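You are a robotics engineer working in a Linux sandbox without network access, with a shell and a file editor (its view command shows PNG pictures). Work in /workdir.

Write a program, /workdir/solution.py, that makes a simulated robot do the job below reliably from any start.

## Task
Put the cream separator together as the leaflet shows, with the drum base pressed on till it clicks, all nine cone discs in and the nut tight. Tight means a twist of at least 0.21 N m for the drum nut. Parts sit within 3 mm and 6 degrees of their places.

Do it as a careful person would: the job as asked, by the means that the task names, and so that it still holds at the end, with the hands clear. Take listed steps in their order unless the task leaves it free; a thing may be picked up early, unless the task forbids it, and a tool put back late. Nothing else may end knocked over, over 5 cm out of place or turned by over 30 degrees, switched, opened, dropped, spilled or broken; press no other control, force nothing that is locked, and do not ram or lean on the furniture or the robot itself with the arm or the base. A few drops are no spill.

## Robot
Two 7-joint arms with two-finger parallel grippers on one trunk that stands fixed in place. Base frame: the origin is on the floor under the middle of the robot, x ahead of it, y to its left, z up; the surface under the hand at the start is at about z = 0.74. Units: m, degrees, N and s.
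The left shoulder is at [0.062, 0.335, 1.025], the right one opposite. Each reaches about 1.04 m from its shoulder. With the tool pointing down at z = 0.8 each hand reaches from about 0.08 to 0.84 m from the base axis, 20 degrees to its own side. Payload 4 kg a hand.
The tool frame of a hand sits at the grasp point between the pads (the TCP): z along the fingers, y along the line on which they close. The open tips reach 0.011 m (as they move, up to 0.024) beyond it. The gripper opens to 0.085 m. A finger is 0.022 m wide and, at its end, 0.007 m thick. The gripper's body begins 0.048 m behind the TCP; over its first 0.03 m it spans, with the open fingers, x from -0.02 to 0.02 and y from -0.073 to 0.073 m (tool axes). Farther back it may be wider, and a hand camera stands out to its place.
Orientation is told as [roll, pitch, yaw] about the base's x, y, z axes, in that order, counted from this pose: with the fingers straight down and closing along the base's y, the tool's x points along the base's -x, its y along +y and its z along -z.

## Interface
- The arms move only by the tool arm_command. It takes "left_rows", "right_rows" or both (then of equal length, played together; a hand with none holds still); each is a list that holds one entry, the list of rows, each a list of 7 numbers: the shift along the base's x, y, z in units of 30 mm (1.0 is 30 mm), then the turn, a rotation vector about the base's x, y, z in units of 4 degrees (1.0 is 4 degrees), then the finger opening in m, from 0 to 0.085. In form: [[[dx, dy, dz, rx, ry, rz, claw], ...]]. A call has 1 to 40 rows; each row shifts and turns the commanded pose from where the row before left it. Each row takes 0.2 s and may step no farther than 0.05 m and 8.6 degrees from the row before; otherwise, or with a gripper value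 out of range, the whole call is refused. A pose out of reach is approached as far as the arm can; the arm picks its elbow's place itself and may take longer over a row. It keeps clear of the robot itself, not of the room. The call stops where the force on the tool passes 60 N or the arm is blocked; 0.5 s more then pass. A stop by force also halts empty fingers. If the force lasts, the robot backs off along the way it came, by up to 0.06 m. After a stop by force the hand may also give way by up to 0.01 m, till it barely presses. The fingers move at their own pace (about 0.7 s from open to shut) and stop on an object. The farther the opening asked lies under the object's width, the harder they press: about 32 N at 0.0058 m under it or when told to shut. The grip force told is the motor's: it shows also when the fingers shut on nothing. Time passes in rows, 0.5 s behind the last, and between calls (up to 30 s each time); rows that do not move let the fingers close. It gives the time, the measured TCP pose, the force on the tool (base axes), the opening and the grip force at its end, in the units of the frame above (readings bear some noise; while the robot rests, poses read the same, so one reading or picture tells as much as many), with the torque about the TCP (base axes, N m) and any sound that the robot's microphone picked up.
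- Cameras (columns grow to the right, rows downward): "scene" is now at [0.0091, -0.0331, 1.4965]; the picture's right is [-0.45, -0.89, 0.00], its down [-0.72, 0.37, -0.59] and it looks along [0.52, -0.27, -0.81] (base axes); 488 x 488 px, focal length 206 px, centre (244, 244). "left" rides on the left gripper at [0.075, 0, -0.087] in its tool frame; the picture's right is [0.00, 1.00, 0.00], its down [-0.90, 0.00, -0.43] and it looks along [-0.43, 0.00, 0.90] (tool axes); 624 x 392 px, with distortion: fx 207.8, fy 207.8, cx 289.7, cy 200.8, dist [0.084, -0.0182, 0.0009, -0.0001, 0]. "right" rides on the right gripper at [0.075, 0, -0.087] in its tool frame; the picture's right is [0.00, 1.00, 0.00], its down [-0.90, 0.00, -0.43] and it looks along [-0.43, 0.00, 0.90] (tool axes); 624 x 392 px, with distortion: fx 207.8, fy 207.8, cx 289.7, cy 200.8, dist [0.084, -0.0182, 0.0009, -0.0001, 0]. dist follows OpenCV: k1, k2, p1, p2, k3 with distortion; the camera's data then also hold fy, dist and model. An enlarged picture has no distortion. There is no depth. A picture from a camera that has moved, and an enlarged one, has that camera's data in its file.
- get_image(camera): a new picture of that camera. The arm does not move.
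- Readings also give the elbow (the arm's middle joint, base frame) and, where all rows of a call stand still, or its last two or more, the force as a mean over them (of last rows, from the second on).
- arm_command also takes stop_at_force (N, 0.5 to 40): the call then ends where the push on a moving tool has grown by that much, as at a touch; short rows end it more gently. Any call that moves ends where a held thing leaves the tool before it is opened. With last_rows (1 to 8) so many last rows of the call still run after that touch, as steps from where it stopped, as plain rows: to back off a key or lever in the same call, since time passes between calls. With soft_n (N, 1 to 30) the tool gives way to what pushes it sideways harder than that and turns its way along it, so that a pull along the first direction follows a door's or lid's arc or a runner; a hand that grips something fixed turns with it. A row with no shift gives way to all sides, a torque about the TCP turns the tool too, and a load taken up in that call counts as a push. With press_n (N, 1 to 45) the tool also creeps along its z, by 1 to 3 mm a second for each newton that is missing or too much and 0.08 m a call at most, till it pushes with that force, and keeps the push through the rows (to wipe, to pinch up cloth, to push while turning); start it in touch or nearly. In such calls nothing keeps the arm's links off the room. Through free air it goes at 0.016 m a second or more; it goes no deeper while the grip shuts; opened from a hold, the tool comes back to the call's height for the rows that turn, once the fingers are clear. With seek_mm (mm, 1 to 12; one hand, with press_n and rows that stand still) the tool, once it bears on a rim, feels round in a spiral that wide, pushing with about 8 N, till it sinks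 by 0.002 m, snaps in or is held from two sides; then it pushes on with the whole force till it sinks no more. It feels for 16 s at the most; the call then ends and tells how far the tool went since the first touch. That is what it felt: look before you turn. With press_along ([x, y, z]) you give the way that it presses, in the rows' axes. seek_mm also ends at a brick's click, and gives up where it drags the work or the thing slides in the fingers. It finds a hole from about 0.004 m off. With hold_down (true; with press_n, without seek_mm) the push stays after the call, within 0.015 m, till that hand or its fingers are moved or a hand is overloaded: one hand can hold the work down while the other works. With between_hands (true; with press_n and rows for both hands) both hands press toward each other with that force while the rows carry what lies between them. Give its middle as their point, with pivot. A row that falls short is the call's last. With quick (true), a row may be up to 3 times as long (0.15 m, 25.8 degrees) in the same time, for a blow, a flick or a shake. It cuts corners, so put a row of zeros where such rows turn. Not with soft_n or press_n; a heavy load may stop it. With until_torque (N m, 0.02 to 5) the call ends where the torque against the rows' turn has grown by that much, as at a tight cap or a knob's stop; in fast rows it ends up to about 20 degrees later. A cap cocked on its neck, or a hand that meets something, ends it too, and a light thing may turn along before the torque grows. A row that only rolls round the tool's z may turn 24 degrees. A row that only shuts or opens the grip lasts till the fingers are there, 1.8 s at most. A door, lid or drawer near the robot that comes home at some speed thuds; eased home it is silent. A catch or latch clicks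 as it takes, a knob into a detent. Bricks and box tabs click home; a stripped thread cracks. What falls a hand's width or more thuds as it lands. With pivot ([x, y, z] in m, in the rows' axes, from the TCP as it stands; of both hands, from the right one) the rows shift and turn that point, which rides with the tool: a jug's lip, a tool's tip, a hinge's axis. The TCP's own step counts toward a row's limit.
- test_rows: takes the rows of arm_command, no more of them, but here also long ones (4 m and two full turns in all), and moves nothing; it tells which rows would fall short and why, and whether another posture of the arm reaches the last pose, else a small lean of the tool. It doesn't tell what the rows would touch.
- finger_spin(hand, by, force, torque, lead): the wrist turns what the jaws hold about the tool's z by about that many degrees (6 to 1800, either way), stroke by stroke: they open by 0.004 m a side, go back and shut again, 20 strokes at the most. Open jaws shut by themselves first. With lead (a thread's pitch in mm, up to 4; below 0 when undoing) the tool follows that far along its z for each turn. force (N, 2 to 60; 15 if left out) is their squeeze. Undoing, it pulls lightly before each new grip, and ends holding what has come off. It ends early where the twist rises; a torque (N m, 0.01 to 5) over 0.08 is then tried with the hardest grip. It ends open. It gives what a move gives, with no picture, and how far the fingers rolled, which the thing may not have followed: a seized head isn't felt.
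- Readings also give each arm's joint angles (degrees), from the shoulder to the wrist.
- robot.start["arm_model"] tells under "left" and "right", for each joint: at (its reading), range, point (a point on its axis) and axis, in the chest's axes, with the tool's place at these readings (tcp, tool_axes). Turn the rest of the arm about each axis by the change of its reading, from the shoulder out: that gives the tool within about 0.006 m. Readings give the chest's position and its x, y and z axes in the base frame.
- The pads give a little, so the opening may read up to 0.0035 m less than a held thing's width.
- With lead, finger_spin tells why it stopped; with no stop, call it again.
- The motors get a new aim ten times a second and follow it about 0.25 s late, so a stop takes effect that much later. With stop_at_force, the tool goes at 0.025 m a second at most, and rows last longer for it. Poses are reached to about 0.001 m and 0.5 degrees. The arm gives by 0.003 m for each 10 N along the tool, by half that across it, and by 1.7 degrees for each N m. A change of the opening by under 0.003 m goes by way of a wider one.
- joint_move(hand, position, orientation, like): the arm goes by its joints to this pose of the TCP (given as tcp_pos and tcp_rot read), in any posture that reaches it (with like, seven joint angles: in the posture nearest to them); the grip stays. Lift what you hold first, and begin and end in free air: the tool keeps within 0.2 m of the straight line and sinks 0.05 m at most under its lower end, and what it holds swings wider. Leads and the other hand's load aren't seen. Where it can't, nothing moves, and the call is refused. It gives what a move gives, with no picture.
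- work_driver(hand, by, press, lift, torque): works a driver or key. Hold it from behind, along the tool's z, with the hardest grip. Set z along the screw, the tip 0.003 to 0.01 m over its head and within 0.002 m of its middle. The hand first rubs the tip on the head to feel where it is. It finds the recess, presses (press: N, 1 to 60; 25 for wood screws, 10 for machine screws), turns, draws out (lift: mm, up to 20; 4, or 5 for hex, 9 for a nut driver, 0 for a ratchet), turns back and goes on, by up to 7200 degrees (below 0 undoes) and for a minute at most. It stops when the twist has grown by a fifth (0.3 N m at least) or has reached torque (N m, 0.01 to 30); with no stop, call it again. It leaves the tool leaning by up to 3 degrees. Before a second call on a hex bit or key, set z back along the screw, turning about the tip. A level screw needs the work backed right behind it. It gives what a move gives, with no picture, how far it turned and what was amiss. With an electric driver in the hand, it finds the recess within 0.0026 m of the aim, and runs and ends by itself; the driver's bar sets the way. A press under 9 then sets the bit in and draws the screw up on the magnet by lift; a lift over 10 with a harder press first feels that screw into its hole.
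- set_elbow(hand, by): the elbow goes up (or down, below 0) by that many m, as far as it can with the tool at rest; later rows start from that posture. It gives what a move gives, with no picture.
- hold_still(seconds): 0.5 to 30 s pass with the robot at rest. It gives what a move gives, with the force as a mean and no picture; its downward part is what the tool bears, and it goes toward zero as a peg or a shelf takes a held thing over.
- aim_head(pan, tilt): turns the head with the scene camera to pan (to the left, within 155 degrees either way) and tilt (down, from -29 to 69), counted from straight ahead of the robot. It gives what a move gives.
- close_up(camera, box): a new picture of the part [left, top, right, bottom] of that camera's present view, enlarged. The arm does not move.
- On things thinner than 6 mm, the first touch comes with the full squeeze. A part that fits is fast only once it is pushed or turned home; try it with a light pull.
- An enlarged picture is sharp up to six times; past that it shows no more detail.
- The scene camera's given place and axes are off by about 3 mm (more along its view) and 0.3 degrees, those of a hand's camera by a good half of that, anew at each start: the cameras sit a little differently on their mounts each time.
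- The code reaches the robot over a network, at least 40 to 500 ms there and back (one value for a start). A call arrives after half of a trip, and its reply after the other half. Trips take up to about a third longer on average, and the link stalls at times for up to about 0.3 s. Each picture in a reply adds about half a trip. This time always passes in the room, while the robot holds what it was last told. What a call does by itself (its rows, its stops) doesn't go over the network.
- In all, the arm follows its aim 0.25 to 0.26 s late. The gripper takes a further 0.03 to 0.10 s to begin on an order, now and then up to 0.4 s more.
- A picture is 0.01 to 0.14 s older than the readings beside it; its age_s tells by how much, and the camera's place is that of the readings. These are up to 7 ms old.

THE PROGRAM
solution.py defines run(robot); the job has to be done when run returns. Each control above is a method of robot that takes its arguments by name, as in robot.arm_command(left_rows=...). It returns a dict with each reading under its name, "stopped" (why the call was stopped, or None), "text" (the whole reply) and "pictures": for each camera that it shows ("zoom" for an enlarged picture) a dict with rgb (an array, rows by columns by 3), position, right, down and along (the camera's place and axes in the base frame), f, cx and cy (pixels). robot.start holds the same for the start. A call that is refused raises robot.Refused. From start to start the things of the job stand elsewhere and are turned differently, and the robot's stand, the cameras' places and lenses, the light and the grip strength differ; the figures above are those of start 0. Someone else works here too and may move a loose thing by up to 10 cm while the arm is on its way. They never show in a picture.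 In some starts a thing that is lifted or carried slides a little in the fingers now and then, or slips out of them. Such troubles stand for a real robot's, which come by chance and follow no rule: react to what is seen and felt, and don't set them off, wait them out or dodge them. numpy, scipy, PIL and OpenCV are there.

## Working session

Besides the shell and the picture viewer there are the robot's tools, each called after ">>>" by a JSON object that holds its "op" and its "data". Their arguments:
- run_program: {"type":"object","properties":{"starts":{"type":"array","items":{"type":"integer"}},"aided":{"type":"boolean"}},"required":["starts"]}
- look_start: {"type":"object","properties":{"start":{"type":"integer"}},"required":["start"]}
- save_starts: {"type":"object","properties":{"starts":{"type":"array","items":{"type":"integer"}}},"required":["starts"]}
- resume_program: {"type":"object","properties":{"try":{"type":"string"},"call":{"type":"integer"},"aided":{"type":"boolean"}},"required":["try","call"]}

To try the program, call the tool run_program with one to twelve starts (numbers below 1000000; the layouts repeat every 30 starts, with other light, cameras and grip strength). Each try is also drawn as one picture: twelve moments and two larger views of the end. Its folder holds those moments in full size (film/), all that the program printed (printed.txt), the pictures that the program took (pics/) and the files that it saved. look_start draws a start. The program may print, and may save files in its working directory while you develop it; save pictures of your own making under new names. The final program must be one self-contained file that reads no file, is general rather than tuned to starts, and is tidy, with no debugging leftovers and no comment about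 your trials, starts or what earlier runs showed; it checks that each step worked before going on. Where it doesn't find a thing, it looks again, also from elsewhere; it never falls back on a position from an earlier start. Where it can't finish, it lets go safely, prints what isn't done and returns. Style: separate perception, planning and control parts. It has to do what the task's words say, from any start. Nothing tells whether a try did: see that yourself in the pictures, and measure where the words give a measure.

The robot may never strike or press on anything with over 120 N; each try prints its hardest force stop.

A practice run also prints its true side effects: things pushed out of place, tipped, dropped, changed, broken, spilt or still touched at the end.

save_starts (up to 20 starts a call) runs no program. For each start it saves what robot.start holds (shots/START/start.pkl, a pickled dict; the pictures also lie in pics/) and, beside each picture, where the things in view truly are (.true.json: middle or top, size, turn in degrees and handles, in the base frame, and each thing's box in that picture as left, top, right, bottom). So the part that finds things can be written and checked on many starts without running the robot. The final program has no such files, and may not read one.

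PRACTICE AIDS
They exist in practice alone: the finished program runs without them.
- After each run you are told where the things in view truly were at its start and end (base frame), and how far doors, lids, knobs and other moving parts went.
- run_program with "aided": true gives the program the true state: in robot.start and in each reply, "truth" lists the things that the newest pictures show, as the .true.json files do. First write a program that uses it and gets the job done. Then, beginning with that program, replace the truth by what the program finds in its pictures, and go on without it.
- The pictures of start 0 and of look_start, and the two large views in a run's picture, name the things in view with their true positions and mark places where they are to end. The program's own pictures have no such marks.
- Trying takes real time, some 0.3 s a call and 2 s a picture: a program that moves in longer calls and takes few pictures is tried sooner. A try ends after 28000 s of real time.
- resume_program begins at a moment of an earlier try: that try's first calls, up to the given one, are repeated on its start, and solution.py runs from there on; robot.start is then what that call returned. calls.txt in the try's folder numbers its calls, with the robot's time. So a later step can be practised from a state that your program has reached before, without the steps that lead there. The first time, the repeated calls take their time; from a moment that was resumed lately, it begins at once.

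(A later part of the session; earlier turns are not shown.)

```bash
cd /workdir/dev; cat src/50_control.py
```

```text
# ======================================================================================================
# Control
# ======================================================================================================


class Setback(Exception):
    """A step did not work; it may be tried again. `lost_at` is where the part went missing, if it did."""

    def __init__(self, message, lost_at=None):
        super().__init__(message)
        self.lost_at = lost_at


TROUBLES = (Setback, ValueError, cv2.error)  # a picture or a fit that makes no sense is a setback too


class Link:
    """The robot and its newest readings."""

    def __init__(self, robot):
        self.robot, self.readings = robot, robot.start
        self.sounds = []

    def call(self, control, **arguments):
        try:
            reply = getattr(self.robot, control)(**arguments)
        except self.robot.Refused as refusal:
            raise Setback(f'{control} was refused: {refusal}') from refusal
        if 'left_tcp_pos' in reply:
            self.readings = reply
        self.sounds += [line for line in reply['text'].splitlines() if line.startswith('heard')]
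        return reply

    def wide_picture(self, camera):
        pictures = self.robot.start['pictures']
        return pictures[camera] if camera in pictures else self.call('get_image', camera=camera)['pictures'][camera]

    def close_up(self, camera, box):
        return self.call('close_up', camera=camera, box=[int(edge) for edge in box])['pictures']['zoom']


class Arm:
    """One arm with its gripper and camera. `load` is what it holds, placed in the hand's frame."""

    ROWS_A_CALL = 40
    HIGH_PLACE = (420, 0, 130)  # for the hand, from the shoulder
    HIGH_POSTURE = (15, 0, 69, 0, 96, 0)  # of the joints there, but for the first

    def __init__(self, link, side):
        self.link, self.side = link, side
        self.sign = 1 if side == 'left' else -1
        start = link.robot.start
        shoulder = start['chest position'] + np.array(start['arm_model'][side]['point'][1]) @ start['chest axes']
        self.reach = Reach(1000 * shoulder)
        self.lens = link.wide_picture(side)
        self.camera = Camera(self.lens)
        self.mount = self.pose.inverse @ told_pose(self.lens)
        self.aim = self.pose  # the pose that the hand scatters about
        self.opening = WIDE_OPEN
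        self.load, self.load_width = None, 0.0
        self.swung = False  # whether the hand is turned on its side for a handover

    def reading(self, name):
        return np.array(self.link.readings[f'{self.side}_{name}'], float)

    @property
    def pose(self):
        return Pose(1000 * self.reading('tcp_pos'), turned(*self.reading('tcp_rot')))

    @property
    def width(self):
        return 1000 * float(self.reading('gripper_width'))

    @property
    def load_pose(self):
        return self.pose @ self.load.pose

    @property
    def points(self):
        return hand_points(max(self.width, self.opening), self.load)

    @property
    def body(self):
        return hand_body(self.pose, self.width) + ([Thing(self.load.shape, self.load_pose)] if self.load else [])

    @property
    def direction(self):
        """In which the wrist lies from the shoulder."""
        return bearing(self.reach.joints(self.pose)[1])

    @property
    def wound_up(self):
        """Whether the first joint has turned the wrong way round, so that it is near its stop."""
        return abs(self.reading('joint angles')[0] + self.sign * self.direction) > 90

    def turn_to(self, goal):
        """By how much the hand has to yaw to come to the goal."""
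        return self.reach.winding(goal) - self.reach.winding(self.pose, -self.sign * self.reading('joint angles')[6])

    def command(self, steps, **options):
        rows = [[*map(float, step / (30, 30, 30, 4, 4, 4)), float(self.opening) / 1000] for step in steps]
        reply = self.link.call('arm_command', **{f'{self.side}_rows': [rows]}, **options)
        self.check_load(reply)
        return reply['stopped']

    def play(self, poses, **options):
        """Takes the hand through the poses, one a row. Returns why it stopped early, if it did."""
        for first in range(0, len(poses), self.ROWS_A_CALL):
            way = [self.aim, *poses[first:first + self.ROWS_A_CALL]]
            try:
                stopped = self.command([before.step_to(after) for before, after in zip(way, way[1:])], **options)
            finally:
                miss = way[-1].step_to(self.pose)
                self.aim = way[-1].stepped(0.35 * miss) if np.linalg.norm(miss) < 2.8 else self.pose
            if stopped or np.linalg.norm(miss[:3]) > 12 or np.linalg.norm(miss[3:]) > 4:
                self.aim = self.pose
                return stopped or 'out of reach'
        return None

    def press(self, force, drag=(0, 0, 0)):
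        """Presses straight down with this force, and drags the hand along meanwhile."""
        try:
            self.command([np.r_[drag, 0, 0, 0] / 8] * 8, press_n=force, press_along=[0, 0, -1])
        finally:
            self.aim = self.pose

    def check_load(self, reply):
        if self.load and ('left the tool' in (reply['stopped'] or '') or self.width < self.load_width - 3):
            lost, self.load = Thing(self.load.shape, self.load_pose), None
            raise Setback(f'the {lost.shape.name} left the fingers', lost.middle)

    @staticmethod
    def leg(start, end, turn=0.0, stride=42.0):
        """Row poses for a straight move that starts and ends softly, with a rest behind it."""
        swing = abs(turn) + np.linalg.norm(start.step_to(Pose(R=turned(yaw=-turn) @ end.R))[3:])
        count = int(1.5 * max(np.linalg.norm(end.p - start.p) / stride, swing / 8.2)) + 1
        shares = np.arange(1, count + 1) / count
        return [*sweep(start, end, turn, shares ** 2 * (3 - 2 * shares)), end]

    def go(self, poses):
        """A move through free air."""
        stopped = self.play(poses)
        if stopped:
            self.reach.shunned += poses[-1].spun(ALL_ROUND[::6])
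            raise Setback(f'the {self.side} arm did not get there: {stopped}')

    def glide(self, goal, stride=25.0):
        self.go(self.leg(self.aim, goal, stride=stride))

    def raise_elbow(self):
        """Keeps the elbow high over everything."""
        sag = (self.reach.shoulder + self.reach.joints(self.pose)[0] - 1000 * self.reading('elbow'))[2]
        if sag > 15 and not (self.load or self.wound_up):
            self.link.call('set_elbow', hand=self.side, by=float(sag / 1000))
            self.aim = self.pose

    def unwind(self, obstacles):
        """Turns a wound-up shoulder back, with the hand high over everything."""
        side = self.direction + 20 * self.sign * np.sign(self.reading('joint angles')[0])
        high = yawed(side + 180, self.reach.shoulder + turned(yaw=side) @ self.HIGH_PLACE)
        self.go_round(high, obstacles)
        reply = self.link.call('joint_move', hand=self.side, position=(high.p / 1000).tolist(),
                               orientation=[0.0, 0.0, float(high.heading)],
                               like=[float(-self.sign * side), *self.HIGH_POSTURE])
        self.aim = self.pose
        self.check_load(reply)

    def go_round(self, goal, obstacles):
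        """Goes up, across and down to the goal. Where the arm cannot go on, it comes back across."""
        legs = plan_route(self.reach, self.aim, goal, self.turn_to(goal), self.points, obstacles, bool(self.load))
        if legs is None:
            self.reach.shunned += goal.spun(ALL_ROUND[::6])
            raise Setback(f'the {self.side} arm has no clear way')
        strides = [20.0] + [42.0] * (len(legs) - 2) + [25.0]
        ways = [self.leg(*leg, stride) if leg[2] or np.linalg.norm(leg[0].step_to(leg[1])) > 0.1 else []
                for leg, stride in zip(legs, strides)]
        poses = list(chain(*ways)) or [goal]
        try:
            self.go(poses)
        except Setback as setback:
            reached = np.argmin([np.linalg.norm(self.pose.step_to(pose)) for pose in poses])
            back = poses[len(ways[0]):reached][::-1]
            if back and setback.lost_at is None:
                self.play(self.leg(self.aim, back[0]) + back)
            raise

    def travel(self, goal, obstacles):
        """Goes to the goal, in the posture that the plans count on."""
        self.raise_elbow()
        for _ in range(2):
            if self.wound_up:
                self.unwind(obstacles)
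            self.go_round(goal, obstacles)
            self.raise_elbow()
            if not self.wound_up:
                return

    def swing_to(self, goal, obstacles):
        """Goes to the goal's place upright, and turns on its side there."""
        self.travel(goal.aligned(UP), obstacles)
        self.swung = True
        self.glide(goal)

    def swing_back(self):
        if self.swung:
            if not self.load:
                self.play(self.leg(self.aim, self.aim.raised(WITHDRAWN), stride=15.0))
            self.glide(self.aim.aligned(UP))
            self.swung = False

    def settle(self, goal, within=0.5):
        """Creeps to the goal in short moves, which are the most exact."""
        for _ in range(3):
            miss = self.pose.step_to(goal)
            if np.linalg.norm(miss[:2]) < within and abs(miss[2]) < 1.5 and np.linalg.norm(miss[3:]) < 0.8:
                return
            if self.play(self.leg(self.aim, goal, stride=6.0)):
                return

    def feel(self, goal, force, stride=4.0):
        """Moves straight to the goal, unless the hand meets something. Returns whether it did."""
        step = self.pose.step_to(goal)
        count = int(max(np.linalg.norm(step[:3]) / stride, np.linalg.norm(step[3:]) / 2)) + 1
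        return bool(self.play(sweep(self.aim, goal, 0, np.arange(1, count + 1) / count), stop_at_force=force))

    def set_fingers(self, opening):
        self.opening = float(np.clip(opening, 0, WIDE_OPEN))
        self.command([np.zeros(6)])

    def let_go(self, opening):
        self.load = None
        self.set_fingers(opening)

    def spin(self, angle, torque, pitch):
        """Screws what stands between the fingers. Returns whether the twist rose.

        The fingers end open, unless they hold what has come off.
        """
        self.load = None
        lead = pitch if angle > 0 else -pitch
        reply = self.link.call('finger_spin', hand=self.side, by=angle, torque=torque, lead=lead)
        self.aim, self.opening = self.pose, self.width
        return 'rose to the torque' in (reply['stopped'] or '')

    def view(self, box):
        view = View(self.link.close_up(self.side, box), self.camera)
        view.hiders = [Thing(fingers(round(self.width)), self.pose)]
        return view

    def look(self, points):
        """An enlarged picture that holds these points."""
        local = (self.pose @ self.mount).inverse @ points
        lens = self.lens
        matrix = np.array([[lens['f'], 0, lens['cx']], [0, lens['fy'], lens['cy']], [0, 0, 1]])
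        local[:, 2] = np.maximum(local[:, 2], 0.5 * np.linalg.norm(local[:, :2], axis=1))
        pixels = cv2.projectPoints(local, np.zeros(3), np.zeros(3), matrix, np.array(lens['dist'], float))[0][:, 0]
        size = np.array(lens['rgb'].shape[1::-1])
        middle, half = (pixels.min(0) + pixels.max(0)) / 2, np.ptp(pixels, axis=0) / 2 + 3
        half = size * np.clip((half / size).max(), 1 / 12, 0.45)
        middle = np.clip(middle, half, size - half)
        return self.view([*(middle - half), *(middle + half)])
```

```bash
cd /workdir/dev; sed -n 1,380p src/60_job.py
```

```text
# ======================================================================================================
# The job
# ======================================================================================================

SURVEY = (('left', 500, 230), ('right', 530, -40), ('right', 530, -330), ('right', 530, -650))
SURVEY_HEIGHT = 1160.0
WIDE_BOX = (100, 0, 480, 236)
NUT_PITCH, NUT_TORQUE = 1.5, 0.33
MOST_MISSES = 2  # after which a part is put down and taken anew
SEATED = (2.2, 1.8, 3.0, 4.0)  # the most misfit of a part that sits right


def padded(thing, margin):
    """Points that enclose the thing with a margin."""
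    points = thing.skin()
    return points + margin * unit(points - thing.middle)


def misfit(shape, pose, goal):
    """How far a part's pose is off the nearest of the goal's: across, over it, in tilt and in heading."""
    wanted = goal.poses[np.argmin(angle_between(goal.poses.R[..., 0], pose.R[:, 0]))]
    shift = pose @ shape.ball[0] - wanted @ shape.ball[0]
    turn = angle_between(wanted.R[:, 0], pose.R[:, 0]) if shape in HEADINGS else 0.0
    return np.array([np.hypot(*shift[:2]), abs(shift[2]), angle_between(wanted.axis, pose.axis), turn])


class Worker:
    """Gets about with one arm at a time, while the other waits aside, and keeps track of the bench."""

    def __init__(self, robot):
        self.link = Link(robot)
        self.arms = {side: Arm(self.link, side) for side in ('right', 'left')}
        self.arm = self.arms['left']
        self.bench = Bench()
        self.random = np.random.default_rng(0)
        self.lost_at = None  # where the next part has to be looked for

    def persist(self, step, tries=12):
        """Runs the step till it works, getting clear after each setback."""
        for tries_left in range(tries)[::-1]:
            try:
                return step()
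            except TROUBLES as setback:
                print(f'Setback: {setback}.')
                self.note(setback)
                if not tries_left:
                    raise
                try:
                    self.get_clear()
                except TROUBLES as further:
                    self.note(further)

    def note(self, setback):
        if getattr(setback, 'lost_at', None) is not None:
            self.lost_at = setback.lost_at

    # ---- getting about

    def other(self, arm):
        return next(other for other in self.arms.values() if other is not arm)

    def get_clear(self):
        for arm in self.arms.values():
            if not arm.load and arm.width < WIDE_OPEN - 4 and (arm is self.arm or arm.swung):
                arm.set_fingers(arm.width + 4)
        self.use(next((arm for arm in self.arms.values() if arm.load), self.arm))
        self.arm.swing_back()
        self.rise()

    def rise(self):
        """Lifts the hand, and its load, straight up out of whatever stands round it."""
        arm = self.arm
        near = [thing for thing in self.bench.loose + self.bench.stack
                if np.linalg.norm((thing.middle - arm.pose.p)[:2]) < thing.radius + 60]
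        height = max(top_of(near + [self.bench.table]), TABLE_HEIGHT + 45) + 20 - (arm.pose @ arm.points)[:, 2].min()
        if height > 0:
            arm.glide(arm.aim.shifted(height * UP), stride=15.0)

    def obstacles(self, arm):
        return self.bench.obstacles() + self.other(arm).body

    def travel(self, goal):
        self.arm.travel(goal, self.obstacles(self.arm))

    def park(self, arm):
        aside = yawed(130 * arm.sign, (370, 660 * arm.sign, 1150))
        if np.linalg.norm(arm.pose.p - aside.p) > 30:
            arm.swing_back()
            arm.travel(aside, self.obstacles(arm))

    def use(self, arm):
        """Makes this the working arm."""
        self.park(self.other(arm))
        self.arm = arm

    # ---- looking

    def go_to_see(self, point, sight, earlier=()):
        """Brings a hand to where the sight from its camera ends at the point."""
        for arm in (self.arm, self.other(self.arm))[:1 if self.arm.load else 2]:
            points = hand_points(arm.width if arm.load else WIDE_OPEN, arm.load)
            hand = plan_view(arm.reach, arm.mount.p, point, sight, points, self.bench, arm.pose, earlier)
            if hand:
                self.use(arm)
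                if not arm.load:
                    arm.opening = WIDE_OPEN
                self.travel(hand)
                return hand
        raise Setback('there is no place to look from')

    def views_round(self, points, distance, sights=(TO_LEFT, AHEAD, TO_RIGHT)):
        """Views of the points, each from another side."""
        hands = []
        for sight in sights:
            hands.append(self.go_to_see(points.mean(0), sight * distance, hands))
            yield self.arm.look(points)

    def survey(self):
        """Wide views of the whole table, from a little elsewhere each time."""
        shift = self.random.uniform(-50, 50, 3) * bool(self.bench.mats)
        views = []
        for side, x, y in SURVEY:
            self.use(self.arms[side])
            self.arm.opening = WIDE_OPEN
            self.travel(yawed(90 * self.arm.sign + shift[2], (x + shift[0], y + shift[1], SURVEY_HEIGHT)))
            views.append(self.arm.view(WIDE_BOX))
        return views

    def take_stock(self, views, sightings=(), doubted=()):
        """Notes what these wide views show of the things that are not yet known."""
        bench = self.bench
        wanted = [*bench.to_mount] + [HOUSING, SOCKET] * (not bench.stack)
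        for thing in bench.loose:
            wanted.remove(thing.shape)
        sightings = [*sightings]
        for view, shape in product(views, dict.fromkeys(wanted)):
            level = TABLE_HEIGHT + RAISED.get(shape, 4.0)
            sightings += search(view, shape, level, 14 if shape in (DISC, NUT) else 5, bench.hiders)
        for thing in pick_out(sightings, wanted, [*bench.stack[:1], *bench.loose, *doubted]):
            if thing.shape in ORDER:
                bench.add_loose(thing)
            else:
                (bench.stack if thing.shape is HOUSING else bench.fixtures).append(thing)

    def look_for(self, shape, views, centre, radius):
        """Searches view after view for a part that may lie in any way round the centre. Returns it, or None."""
        bench, doubted = self.bench, []
        for view in views:
            bench.loose = [thing for thing in bench.loose if still_there(view, thing, bench.hiders)]
            known, spots = list(bench.loose), bench.spots(centre, radius, 3.0)
            spots = spots[view.sees(spots + 10 * UP, bench.hiders[len(bench.stack):])]
            for thing in known + bench.stack[:1] + doubted:
                spots = spots[np.linalg.norm((spots - thing.middle)[:, :2], axis=1) > 0.5 * thing.radius]
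            self.take_stock([view], search_tumbled(view, shape, spots, bench.hiders + known), doubted)
            for sighted in [thing for thing in bench.waiting(shape) if thing not in known]:
                close = list(self.views_round(padded(sighted, 30), 160 + 1.5 * sighted.radius, (TO_LEFT, TO_RIGHT)))
                bench.loose.remove(sighted)
                spots = bench.spots(sighted.middle, 20.0, 2.0)
                part = make_out(close, shape, spots, bench.hiders + bench.loose, [sighted.pose])
                if part:
                    bench.add_loose(part)
                    return part
                doubted.append(sighted)
        return None

    def look_among(self, shape, place):
        """Searches for a part that may have come to lie on or in other things round a place. Returns it, or None."""
        bench = self.bench
        spots = bench.spots_among(place, 100.0, 4.5)
        if not len(spots):
            return None
        views = list(self.views_round(place + round_points(125, 35, 12), 300))
        part = make_out(views, shape, spots, bench.hiders + bench.loose)
        if part:
            bench.add_loose(part)
        return part

    def locate_leaflet(self):
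        wide = self.link.wide_picture('scene')
        self.link.call('aim_head', pan=-13, tilt=40)
        middle, half = np.array([wide['cx'], wide['cy']]), 0.55 * wide['f']
        picture = self.link.close_up('scene', [*(middle - half), *(middle + half)])
        leaflet = find_leaflet(View(picture, Camera(wide)))
        if leaflet is None:
            raise Setback('the leaflet is not to be seen')
        self.bench.fixtures = [leaflet]

    def calibrate(self, thing, level):
        """Looks from three sides at a thing on a known level, which gives its place and the camera's."""
        arm, views = self.arm, list(self.views_round(padded(thing, 14), 160 + thing.radius))
        guess = Thing(thing.shape, Pose((*thing.pose.p[:2], level)))
        thing.pose = fit(views, guess, Slack(5, 0.01, 0.01), tries=120).pose
        if arm is not self.arm or not calibrate(views, thing, arm.camera):
            raise Setback(f'the views of the {thing.shape.name} do not agree')
        return views

    def read_label(self, views=()):
        """Turns the stack to where its label shows, in these views or in new ones. Returns whether it does."""
        housing = self.bench.stack[0]

        def from_the_sides():
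            for turn in (0, 35, -35, 120, -120):
                with suppress(Setback):
                    self.go_to_see(housing.pose.spun(turn) @ (150, 0, 30), 240 * AHEAD)
                    yield self.arm.look(padded(housing, 14))

        pose = next(filter(None, (find_label(view, self.bench.stack) for view in chain(views, from_the_sides()))), None)
        if pose:
            self.bench.move_stack(housing, pose)
        return bool(pose)

    def get_ready(self):
        bench = self.bench
        bench.stack, bench.loose = [], []
        views = self.survey()
        self.locate_leaflet()
        bench.mats = find_mats(views)
        self.take_stock(views)
        discs = [part for part in bench.loose if part.shape is DISC and part.pose.p[2] > TABLE_HEIGHT + 16]
        if not (bench.stack and discs):
            raise Setback('the separator base or the discs are not to be seen')
        self.read_label(self.calibrate(bench.stack[0], TABLE_HEIGHT))
        self.use(self.arms['left'])
        self.calibrate(min(discs, key=lambda disc: np.linalg.norm(disc.pose.p - self.arm.reach.shoulder)),
                       TABLE_HEIGHT + RAISED[DISC])

    def follow_stack(self, views, member, slack=Slack(1.0, 0.3, 0.1, 0.3)):
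        """Moves the stack to where the views show this member of it, if they do. Returns the fit."""
        found = fit(views, member, slack, [thing for thing in self.bench.stack if thing is not member])
        if found.good:
            self.bench.move_stack(member, found.pose)
        return found

    def sight_stack(self, view):
        """Moves the stack to where the view shows one of its wide rims. Returns whether it shows one."""
        bench = self.bench
        for member in (thing for thing in bench.stack[::-1] if thing.radius > 55):
            before, level = member.pose, member.pose.p[2]
            for guess in round_guesses(view, member.shape, Sheet.under(view, level), level, 3):
                found = fit([view], Thing(member.shape, Pose(guess.p, before.R)), Slack(4, 0.5, 0.1, 0.1))
                if found.good and found.match > 0.65:
                    bench.move_stack(member, Pose(found.pose.p, before.R))
                    return True
        return False

    def relocate_stack(self):
        """Finds the separator again, and sees which parts are still on it."""
        bench, housing = self.bench, self.bench.stack[0]
        wide_views = self.views_round(housing.middle + round_points(190, 0, 12), 430, (AHEAD, TO_LEFT, TO_RIGHT))
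        if not any(self.sight_stack(view) for view in wide_views):
            raise Setback('the separator is not to be seen')
        views = list(self.views_round(np.concatenate([padded(thing, 14) for thing in bench.stack]), 290))
        self.follow_stack(views, housing, Slack(1.5, 0.3, 0.1, 0.3))
        self.read_label(views)
        while bench.stack[1:] and not self.follow_stack(views, bench.stack[-1]).good:
            self.lost_at = bench.stack.pop().middle


class Fitter(Worker):
    """Takes parts and sets them down."""

    def __init__(self, robot):
        super().__init__(robot)
        self.origin = None  # the pose in which the load was found
        self.misses = 0  # how often the load has failed to go in

    # ---- finding a part

    def known(self, shape):
        """The part of this shape to go for: one that lies on the stack, else the nearest of the least tried."""
        def rank(part):
            distance = np.linalg.norm(part.pose.p - self.bench.stack[0].pose.p)
            return not self.bench.over_stack(part.middle), part.attempts, distance

        return min(self.bench.waiting(shape), key=rank, default=None)

    def find(self, shape):
        part = None
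        if self.lost_at is not None:
            place, self.lost_at = np.r_[self.lost_at[:2], TABLE_HEIGHT], None
            views = self.views_round(place + round_points(180, 0, 12), 380, (AHEAD, TO_LEFT, TO_RIGHT))
            part = self.look_for(shape, views, place, 170.0) or self.look_among(shape, place)
        part = (part or self.known(shape)
                or self.look_for(shape, self.survey(), np.array([500.0, -200.0]), np.array([350.0, 750.0])))
        if part is None:
            raise Setback(f'the {shape.name} is not to be seen', self.bench.stack[0].middle)
        part.attempts += 1
        return part

    def measure(self, part):
        """Measures a loose part from where the hand is."""
        view = self.arm.look(padded(part, 16))
        found = fit([view], part, Slack(4, 4, 3), self.bench.standing(part, *self.bench.fixtures), tries=100)
        self.bench.loose.remove(part)
        place, part.pose = part.middle, found.pose
        if not (found.good and own_colour([view], part) > 0.4 and faces_so([view], part, if_hidden=True)):
            raise Setback(f'the {part.shape.name} is not where it was', place)
        self.bench.add_loose(part)

    # ---- taking it

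    def choose_grip(self, part, goal, to_pass_on):
        best = None
        for arm in (self.arm, self.other(self.arm)):
            extra = 0.0 if arm is self.arm else 1.0
            if to_pass_on:
                plan = plan_rescue(arm.reach, self.other(arm).reach, part, goal, self.bench, arm.pose)
            else:
                plan = plan_grip(arm.reach, part, goal, self.bench, arm.pose, best[0] - extra if best else np.inf)
            if plan and (best is None or plan[0] + extra < best[0]):
                best = plan[0] + extra, arm, plan[1]
        return best and best[1:]

    def line_up(self, part, goal, to_pass_on=False):
        """Brings a hand over the part and measures it. Returns a grip that will do for the goal, or None."""
        for looks in range(3):
            choice = self.choose_grip(part, goal, to_pass_on)
            if choice is None:
                return None
            arm, grip = choice
            over = (part.pose @ grip.hand).shifted(HOVER * UP)
            if looks and arm is self.arm and np.abs(arm.pose.step_to(over)).max() < 22:
                break
            self.use(arm)
            arm.opening = max(grip.opening, 70.0)
            self.travel(over)
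            self.measure(part)
        return grip

    def grasp(self, arm, part, grip, way):
        """Comes in against this way and shuts the fingers on the part."""
        hand = part.pose @ grip.hand
        arm.opening = grip.opening
        arm.glide(hand.shifted((HOVER - 15) * way))
        arm.reach.shunned.append(hand)
        if arm.feel(hand.shifted(4 * grip.grounded * way), 5.0, stride=5.0) and (arm.pose.p - hand.p) @ way > 5:
            raise Setback(f'the hand met something near the {part.shape.name}')
        if grip.grounded:
            arm.settle(hand.shifted(4 * way))
            arm.feel(hand.shifted(-5 * way), 2.5, stride=1.5)
        arm.set_fingers(grip.width - 8)
        if abs(arm.width - grip.width) > 3:
            arm.set_fingers(grip.opening)
            raise Setback(f'the fingers missed the {part.shape.name}')
        arm.reach.shunned.clear()
        arm.load, arm.load_width = Thing(part.shape, arm.pose.inverse @ part.pose), arm.width

    def take(self, part, grip):
        self.grasp(self.arm, part, grip, UP)
        self.origin, self.misses = part.pose, 0
        self.bench.loose.remove(part)

    def fetch(self, part, goal):
        """Gets the part into a hand that can bring it to the goal."""
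        grip = self.line_up(part, goal)
        if grip is None:
            self.go_to_see(part.middle, (150 + part.radius) * AHEAD)
            self.measure(part)
            grip = self.line_up(part, goal)
        if grip:
            self.take(part, grip)
        elif not (self.lay_elsewhere(part, goal) or self.turn_over(part, goal)):
            for arm in self.arms.values():
                arm.reach.shunned.clear()
            if part.pose.tilt > 8 or self.bench.over_stack(part.middle):
                self.shove(part)
            raise Setback(f'no grip would take the {part.shape.name}')

    def lay_elsewhere(self, part, goal):
        """Lays the part where a grip gets it on to the goal, and takes it from there. Returns whether it could."""
        bench = self.bench.without(part)
        if not any(free_way_in(part, grip, bench) > 1.5 for arm in self.arms.values()
                   for _, grip in ranked(arm.reach, part, grips(part), bench, arm.pose)):
            return False
        for near, most_cost in product((part.middle, bench.stack[0].middle), (3.0, 6.0)):
            for pose in free_places(part, at_rest(part), bench, near):
                rest, moved = resting_place(part.shape, pose, bench), Thing(part.shape, pose)
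                onward = (plan_grip(arm.reach, moved, goal, bench, arm.pose, most_cost) for arm in self.arms.values())
                grip = any(onward) and self.line_up(part, rest)
                if grip:
```

```bash
cd /workdir/dev; sed -n 381,740p src/60_job.py
```

```text
                    self.take(part, grip)
                    self.take_anew(self.put_down(rest), goal)
                    return True
        return False

    def take_anew(self, part, goal):
        grip = self.line_up(part, goal)
        if grip is None:
            raise Setback(f'no grip gets the {part.shape.name} to its seat')
        self.take(part, grip)

    def turn_over(self, part, goal):
        """Takes a fallen part with one hand and passes it to the other. Returns whether it could."""
        places = free_places(part, at_rest(part), self.bench, self.bench.stack[0].middle)
        for onward in [goal] + [resting_place(part.shape, pose, self.bench) for pose in places[:1]]:
            grip = part.shape in PINCHES and self.line_up(part, onward, to_pass_on=True)
            if grip:
                self.take(part, grip)
                self.misses = MOST_MISSES
                self.pass_on(onward)
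                self.misses = 0
                if onward is not goal:
                    self.take_anew(self.put_down(onward), goal)
                return True
        return False

    def touch(self, part, planner):
        """Sets shut fingers on the part as the planner says. Returns the way that they are to go on."""
        for arm in (self.arm, self.other(self.arm)):
            plan = planner(arm.reach)
            if plan:
                self.use(arm)
                hand, way = plan
                arm.opening = 0.0
                self.travel(hand.shifted((top_of([part, *self.bench.stack]) + 20 - top_of([part])) * UP))
                arm.feel(hand.shifted(6 * UP), 4.0, stride=5.0)
                if not arm.feel(hand.shifted(-8 * UP), 2.5, stride=1.5):
                    self.bench.loose.remove(part)
                    raise Setback(f'the fingers did not feel the {part.shape.name}', part.middle)
                return way
        raise Setback(f'the {part.shape.name} is out of reach')

    def shove(self, part):
        """Pushes a part away from what it leans on."""
        way = self.touch(part, lambda reach: plan_shove(reach, part, self.bench))
        self.bench.loose.remove(part)
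        self.lost_at = part.middle
        self.arm.feel(self.arm.aim.shifted(way), 8.0, stride=2.0)

    def pass_on(self, goal):
        giver, taker = self.arm, self.other(self.arm)
        self.rise()
        self.measure_load()
        plan = plan_handover(giver.reach, taker.reach, giver.load, giver.width, goal, self.bench)
        if plan is None:
            raise Setback(f'the {giver.load.shape.name} cannot be passed on')
        pose, grip = plan
        taker.opening = max(grip.opening, 70.0)
        giver.swing_to(self.hand_for(pose), self.obstacles(giver))
        taker.swing_to((pose @ grip.hand).raised(WITHDRAWN), self.obstacles(taker))
        taker.glide((pose @ grip.hand).raised(HOVER))
        part = Thing(giver.load.shape, giver.load_pose)
        found = fit([taker.look(padded(part, 16))], part, Slack(3, 3, 4), giver.body[:2], tries=200)
        if not found.good:
            raise Setback(f'the {part.shape.name} is not to be seen in the other hand')
        part.pose = found.pose
        self.grasp(taker, part, grip, (part.pose @ grip.hand).axis)
        giver.let_go(giver.width + 10)
        self.use(taker)
        taker.swing_back()

    # ---- setting it down

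    def hand_for(self, pose, height=0.0):
        return pose.shifted(height * UP) @ self.arm.load.pose.inverse

    def choose_pose(self, goal):
        arm = self.arm
        plan = plan_setting(arm.reach, goal, arm.load, arm.width + 8, self.bench, arm.pose)
        if plan is None:
            raise Setback(f'the {arm.load.shape.name} cannot be brought there')
        return goal.poses[plan[1]]

    def measure_load(self, also=()):
        """Measures the load in the fingers. Returns the view, which holds these things too, or None."""
        arm = self.arm
        held = Thing(arm.load.shape, arm.load_pose)
        view = arm.look(np.concatenate([padded(thing, 8) for thing in (held, *also)]))
        grasp = arm.pose.raised(4 - tip_reach(arm.width)).p
        found = None
        for slack in (Slack(1, 1.5, 2, 2), Slack(4, 5, 9, 6)):
            other = fit([view], held, slack, self.bench.stack, grasp, 120)
            found = other if found is None or other.match > found.match + 0.05 else found
            if found.match > 0.85:
                break
        if not found.good:
            return None
        arm.load.pose = arm.pose.inverse @ found.pose
        view.hiders.append(Thing(held.shape, found.pose))
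        return view

    def release_height(self, pose):
        height = lowest_release(self.hand_for(pose), (self.arm.width, self.loosened()), self.bench)
        if height is None:
            raise Setback(f'the hand has no room to let go of the {self.arm.load.shape.name}')
        return height

    def loosened(self):
        """The opening at which the load is let go."""
        return self.arm.width + (4 if self.arm.load.shape is RING else 9)

    def lower(self, pose, goal, height):
        """Lowers the load to this height over the pose, giving way where it rubs. Returns whether it got there.

        At no height it has to be felt to bear on something.
        """
        arm = self.arm
        if not arm.feel(self.hand_for(pose, max(goal.entry + 4, height)), 4.0, stride=5.0):
            arm.settle(self.hand_for(pose, max(goal.entry + 4, height)), within=0.7)
        for force in (4.0, 6.0, 8.0):
            over = arm.load_pose.p[2] - pose.p[2] - height
            if not arm.feel(arm.aim.shifted(-(over + 9 * (height == 0)) * UP), force, stride=2.5):
                return height > 0
            if arm.load_pose.p[2] - pose.p[2] < height + 1.5:
                return True
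        return False

    def release(self):
        """Opens the fingers and draws them out. Returns the part where it was let go."""
        arm = self.arm
        part = Thing(arm.load.shape, arm.load_pose)
        arm.let_go(self.loosened())
        self.bench.loose.append(part)
        self.lost_at = part.middle if self.bench.over_stack(part.middle) else None
        self.rise()
        return part

    def put_down(self, goal):
        self.travel(self.hand_for(self.choose_pose(goal), goal.staging))
        self.measure_load()
        pose = self.choose_pose(goal)
        self.arm.glide(self.hand_for(pose, goal.staging), stride=8.0)
        self.lower(pose, goal, self.release_height(pose))
        return self.release()

    def put_back(self):
        """Puts the load where it was taken from or, if it lay amiss there, on a free place."""
        arm, bench, part = self.arm, self.bench, Thing(self.arm.load.shape, self.origin)
        amiss = clearance(part.skin(), bench.stack) < 5 or angle_between(at_rest(part)[2], part.pose.R[2]) > 10
        elsewhere = (pose for attitude in (at_rest(part), part.pose.R)
                     for pose in free_places(part, attitude, bench, arm.pose.p))
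        for pose in chain([] if amiss else [part.pose], elsewhere, [part.pose]):
            goal = resting_place(part.shape, pose, bench)
            if plan_setting(arm.reach, goal, arm.load, self.loosened(), bench, arm.pose):
                return self.put_down(goal)
        raise Setback(f'there is no place for the {part.shape.name}')


class Job(Fitter):
    """Builds up the separator."""

    def __init__(self, robot):
        super().__init__(robot)
        self.fastened = False  # whether the part in work has clicked or got tight

    # ---- bringing a part into its seat

    def stage(self, goal):
        """Carries the load over its seat and measures both. Returns the pose that the load is to take.

        Where the load hides the seat, the hand goes aside for a look only once it has missed.
        """
        arm, guide = self.arm, goal.base
        self.travel(self.hand_for(self.choose_pose(goal), goal.staging))
        view = self.measure_load([guide])
        found = view and self.follow_stack([view], guide)
        if view and not found.good and (found.seen > 0.15 or self.misses > 1):
            self.go_to_see(guide.middle, (190 + guide.radius) * BESIDE)
            view = arm.look(padded(guide, 14))
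            view.hiders.append(Thing(arm.load.shape, arm.load_pose))
            if not self.follow_stack([view], guide).good:
                self.put_back()
                self.relocate_stack()
                raise Setback('the separator was not as it had been')
            self.travel(self.hand_for(self.choose_pose(goal), goal.staging))
            view = self.measure_load()
        if view is None:
            raise Setback(f'the {arm.load.shape.name} does not sit in the fingers as it should')
        pose = self.choose_pose(goal)
        arm.glide(self.hand_for(pose, goal.staging), stride=8.0)
        return pose

    def insert(self, goal):
        """Takes the load into its seat or, where the hand has no room for that, as near as it can, and lets go."""
        arm, shape = self.arm, self.arm.load.shape
        pose = self.stage(goal)
        height = 11.0 if shape is NUT else self.release_height(pose)
        self.link.sounds.clear()
        self.fastened = False
        if not self.lower(pose, goal, height) and not (shape is DRUM and arm.load_pose.p[2] < pose.p[2] + 8):
            raise Setback(f'the {shape.name} does not go in')
        if shape is NUT:
            arm.feel(arm.aim.shifted(-4 * UP), 4.0, stride=2.0)
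            return self.screw_down(goal)
        if shape is DRUM:
            self.press_home()
        elif self.measure_load():
            if shape is RING:
                arm.settle(self.hand_for(pose, height))
            if (misfit(shape, arm.load_pose.shifted(-height * UP), goal) > (2.5, 5.0, 4.0, 4.0)).any():
                raise Setback(f'the {shape.name} has shifted in the fingers')
        return self.release()

    def press_home(self):
        for force in (0.0, 12.0, 18.0):
            if force:
                self.arm.press(force)
            if any('snap' in sound or 'click' in sound for sound in self.link.sounds):
                self.fastened = True
                return
        raise Setback('the drum base does not click')

    def screw_down(self, goal):
        """Turns the nut down till the twist rises. Returns it as it then stands."""
        arm = self.arm
        nut, grip_height = Thing(NUT, arm.load_pose), arm.load.pose.p[2]
        self.bench.loose.append(nut)
        self.lost_at = nut.middle
        for _ in range(5):
            self.fastened = arm.spin(1200, NUT_TORQUE, NUT_PITCH)
            nut.pose = fit([arm.look(padded(nut, 14))], nut, Slack(0.7, 4, 1.5), self.bench.stack, tries=100).pose
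            if self.fastened:
                break
            arm.glide(arm.aim.shifted((nut.pose.p[2] - grip_height - arm.pose.p[2]) * UP), stride=4.0)
        self.rise()
        return nut

    def unscrew(self):
        """Backs the nut in the fingers off its thread."""
        arm, nut, width = self.arm, self.arm.load, self.arm.width
        for _ in range(5):
            arm.spin(-1200, 2 * NUT_TORQUE, NUT_PITCH)
            if arm.width < width + 5:
                arm.set_fingers(width - 8)
                arm.load = nut
                return
        raise Setback('the drum nut does not come off', arm.pose.p)

    def nudge(self, part, goal):
        """Coaxes a part that hangs over its seat, where the fingers cannot take it, down into it."""
        drag = self.touch(part, lambda reach: plan_nudge(reach, part, goal.poses[0]))
        self.arm.press(3.0, drag)
        self.rise()

    # ---- checking it

    def locate_on_stack(self, shape, goal):
        """The part as it lies in or near its seat, looked at from more sides where it does not seem right."""
        arm, seat = self.arm, Thing(shape, goal.poses[0])
        arm.set_fingers(WIDE_OPEN)
        near = np.linalg.norm(arm.pose.p - seat.middle) < 170
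        views, best = [], None
        for view in chain([arm.look(padded(seat, 12))] if near else [],
                          self.views_round(padded(seat, 22), 170 + seat.radius, (AHEAD, TO_LEFT, TO_RIGHT))):
            views.append(view)
            best = fit(views, seat, Slack(1.2, 2.5, 2.5), self.bench.stack, tries=120)
            part = Thing(shape, best.pose)
            if best.good and (misfit(shape, part.pose, goal) < SEATED).all() and faces_so(views, part, if_hidden=False):
                return part
        for height in (0, 10, 25, goal.entry):
            guess = Thing(shape, seat.pose.shifted(height * UP))
            other = fit(views, guess, Slack(4, 7, 9, 8), self.bench.stack, tries=200)
            best = other if other.match > best.match else best
        best = fit(views, with_heading(views, Thing(shape, best.pose)), Slack(1, 1, 1), self.bench.stack)
        sunk = (best.pose @ shape.ball[0] - seat.middle)[2] < -2
        if best.match > 0.7 and best.good and not sunk:
            return Thing(shape, best.pose)
        around = np.concatenate([padded(thing, 40) for thing in (seat, self.bench.stack[0])])
        views += self.views_round(around[around[:, 2] > seat.middle[2] - 40], 250)
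        spots = self.bench.spots_among(seat.pose.p, 63.0, 3.5)
        return make_out(views, shape, spots, self.bench.stack, [best.pose] * (not sunk))

    def confirm(self, shape, goal):
        """Adds the part to the stack if it sits right. Where it lies amiss on the stack, it counts as loose."""
        bench = self.bench
        part = self.locate_on_stack(shape, goal)
        bench.loose = [thing for thing in bench.loose if not bench.over_stack(thing.middle)]
        self.lost_at = None if part else goal.base.middle
        if part and shape is DISC and bench.to_mount.count(DISC) > 1 + len(bench.waiting(DISC)):
            lower = part.pose.shifted(-DISC_PITCH * UP)
            if (misfit(shape, lower, goal) < (2.2, 1.2, 2.0, 1.0)).all():  # a missing disc was nested in this one
                bench.stack.append(Thing(shape, lower.upright()))
                goal = seat_for(shape, bench)
        if part and (misfit(shape, part.pose, goal) < SEATED).all() and (self.fastened or shape not in (DRUM, NUT)):
            bench.stack.append(Thing(shape, part.pose.upright()))
            self.fastened = False
            return True
        if part:
            bench.loose.append(part)
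        return False

    def mount(self):
        """Puts the next part on."""
        shape = self.bench.to_mount[0]
        if shape in SPOUTS and not (self.arm.load or self.read_label()):
            self.relocate_stack()
            raise Setback('the label of the separator base is not to be seen')
        goal = seat_for(shape, self.bench)
        if self.lost_at is not None and self.bench.over_stack(self.lost_at) and self.confirm(shape, goal):
            return
        if self.arm.load and self.misses >= MOST_MISSES:
            self.put_back()
            if self.confirm(shape, goal):
                return
            self.lost_at = None
        part = None if self.arm.load else self.find(shape)
        if part and shape in (RING, DISC) and (misfit(shape, part.pose, goal)[:2] < (20, 18)).all():
            self.nudge(part, goal)
        else:
            if part:
                self.fetch(part, goal)
                if shape is NUT and (misfit(shape, self.origin, goal)[:2] < (4, 14)).all():
                    self.unscrew()
            self.misses += 1
            self.insert(goal)
        if not self.confirm(shape, goal):
            raise Setback(f'the {shape.name} does not sit right')

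    def give_up(self):
        """Lets go of any load where that does no harm, and takes the hand away."""
        with suppress(*TROUBLES):
            self.get_clear()
        if self.arm.load:
            with suppress(*TROUBLES):
                self.persist(self.put_back, tries=2)
        with suppress(*TROUBLES):
            self.park(self.arm)


def run(robot):
    job = Job(robot)
    try:
        job.persist(job.get_ready)
        while job.bench.to_mount:
            job.persist(job.mount)
        job.persist(lambda: job.park(job.arm))
    except TROUBLES:
        job.give_up()
    left = [shape.name for shape in job.bench.to_mount]
    print(f'Not done: {", ".join(left)}.' if left else 'The separator is put together.')
```

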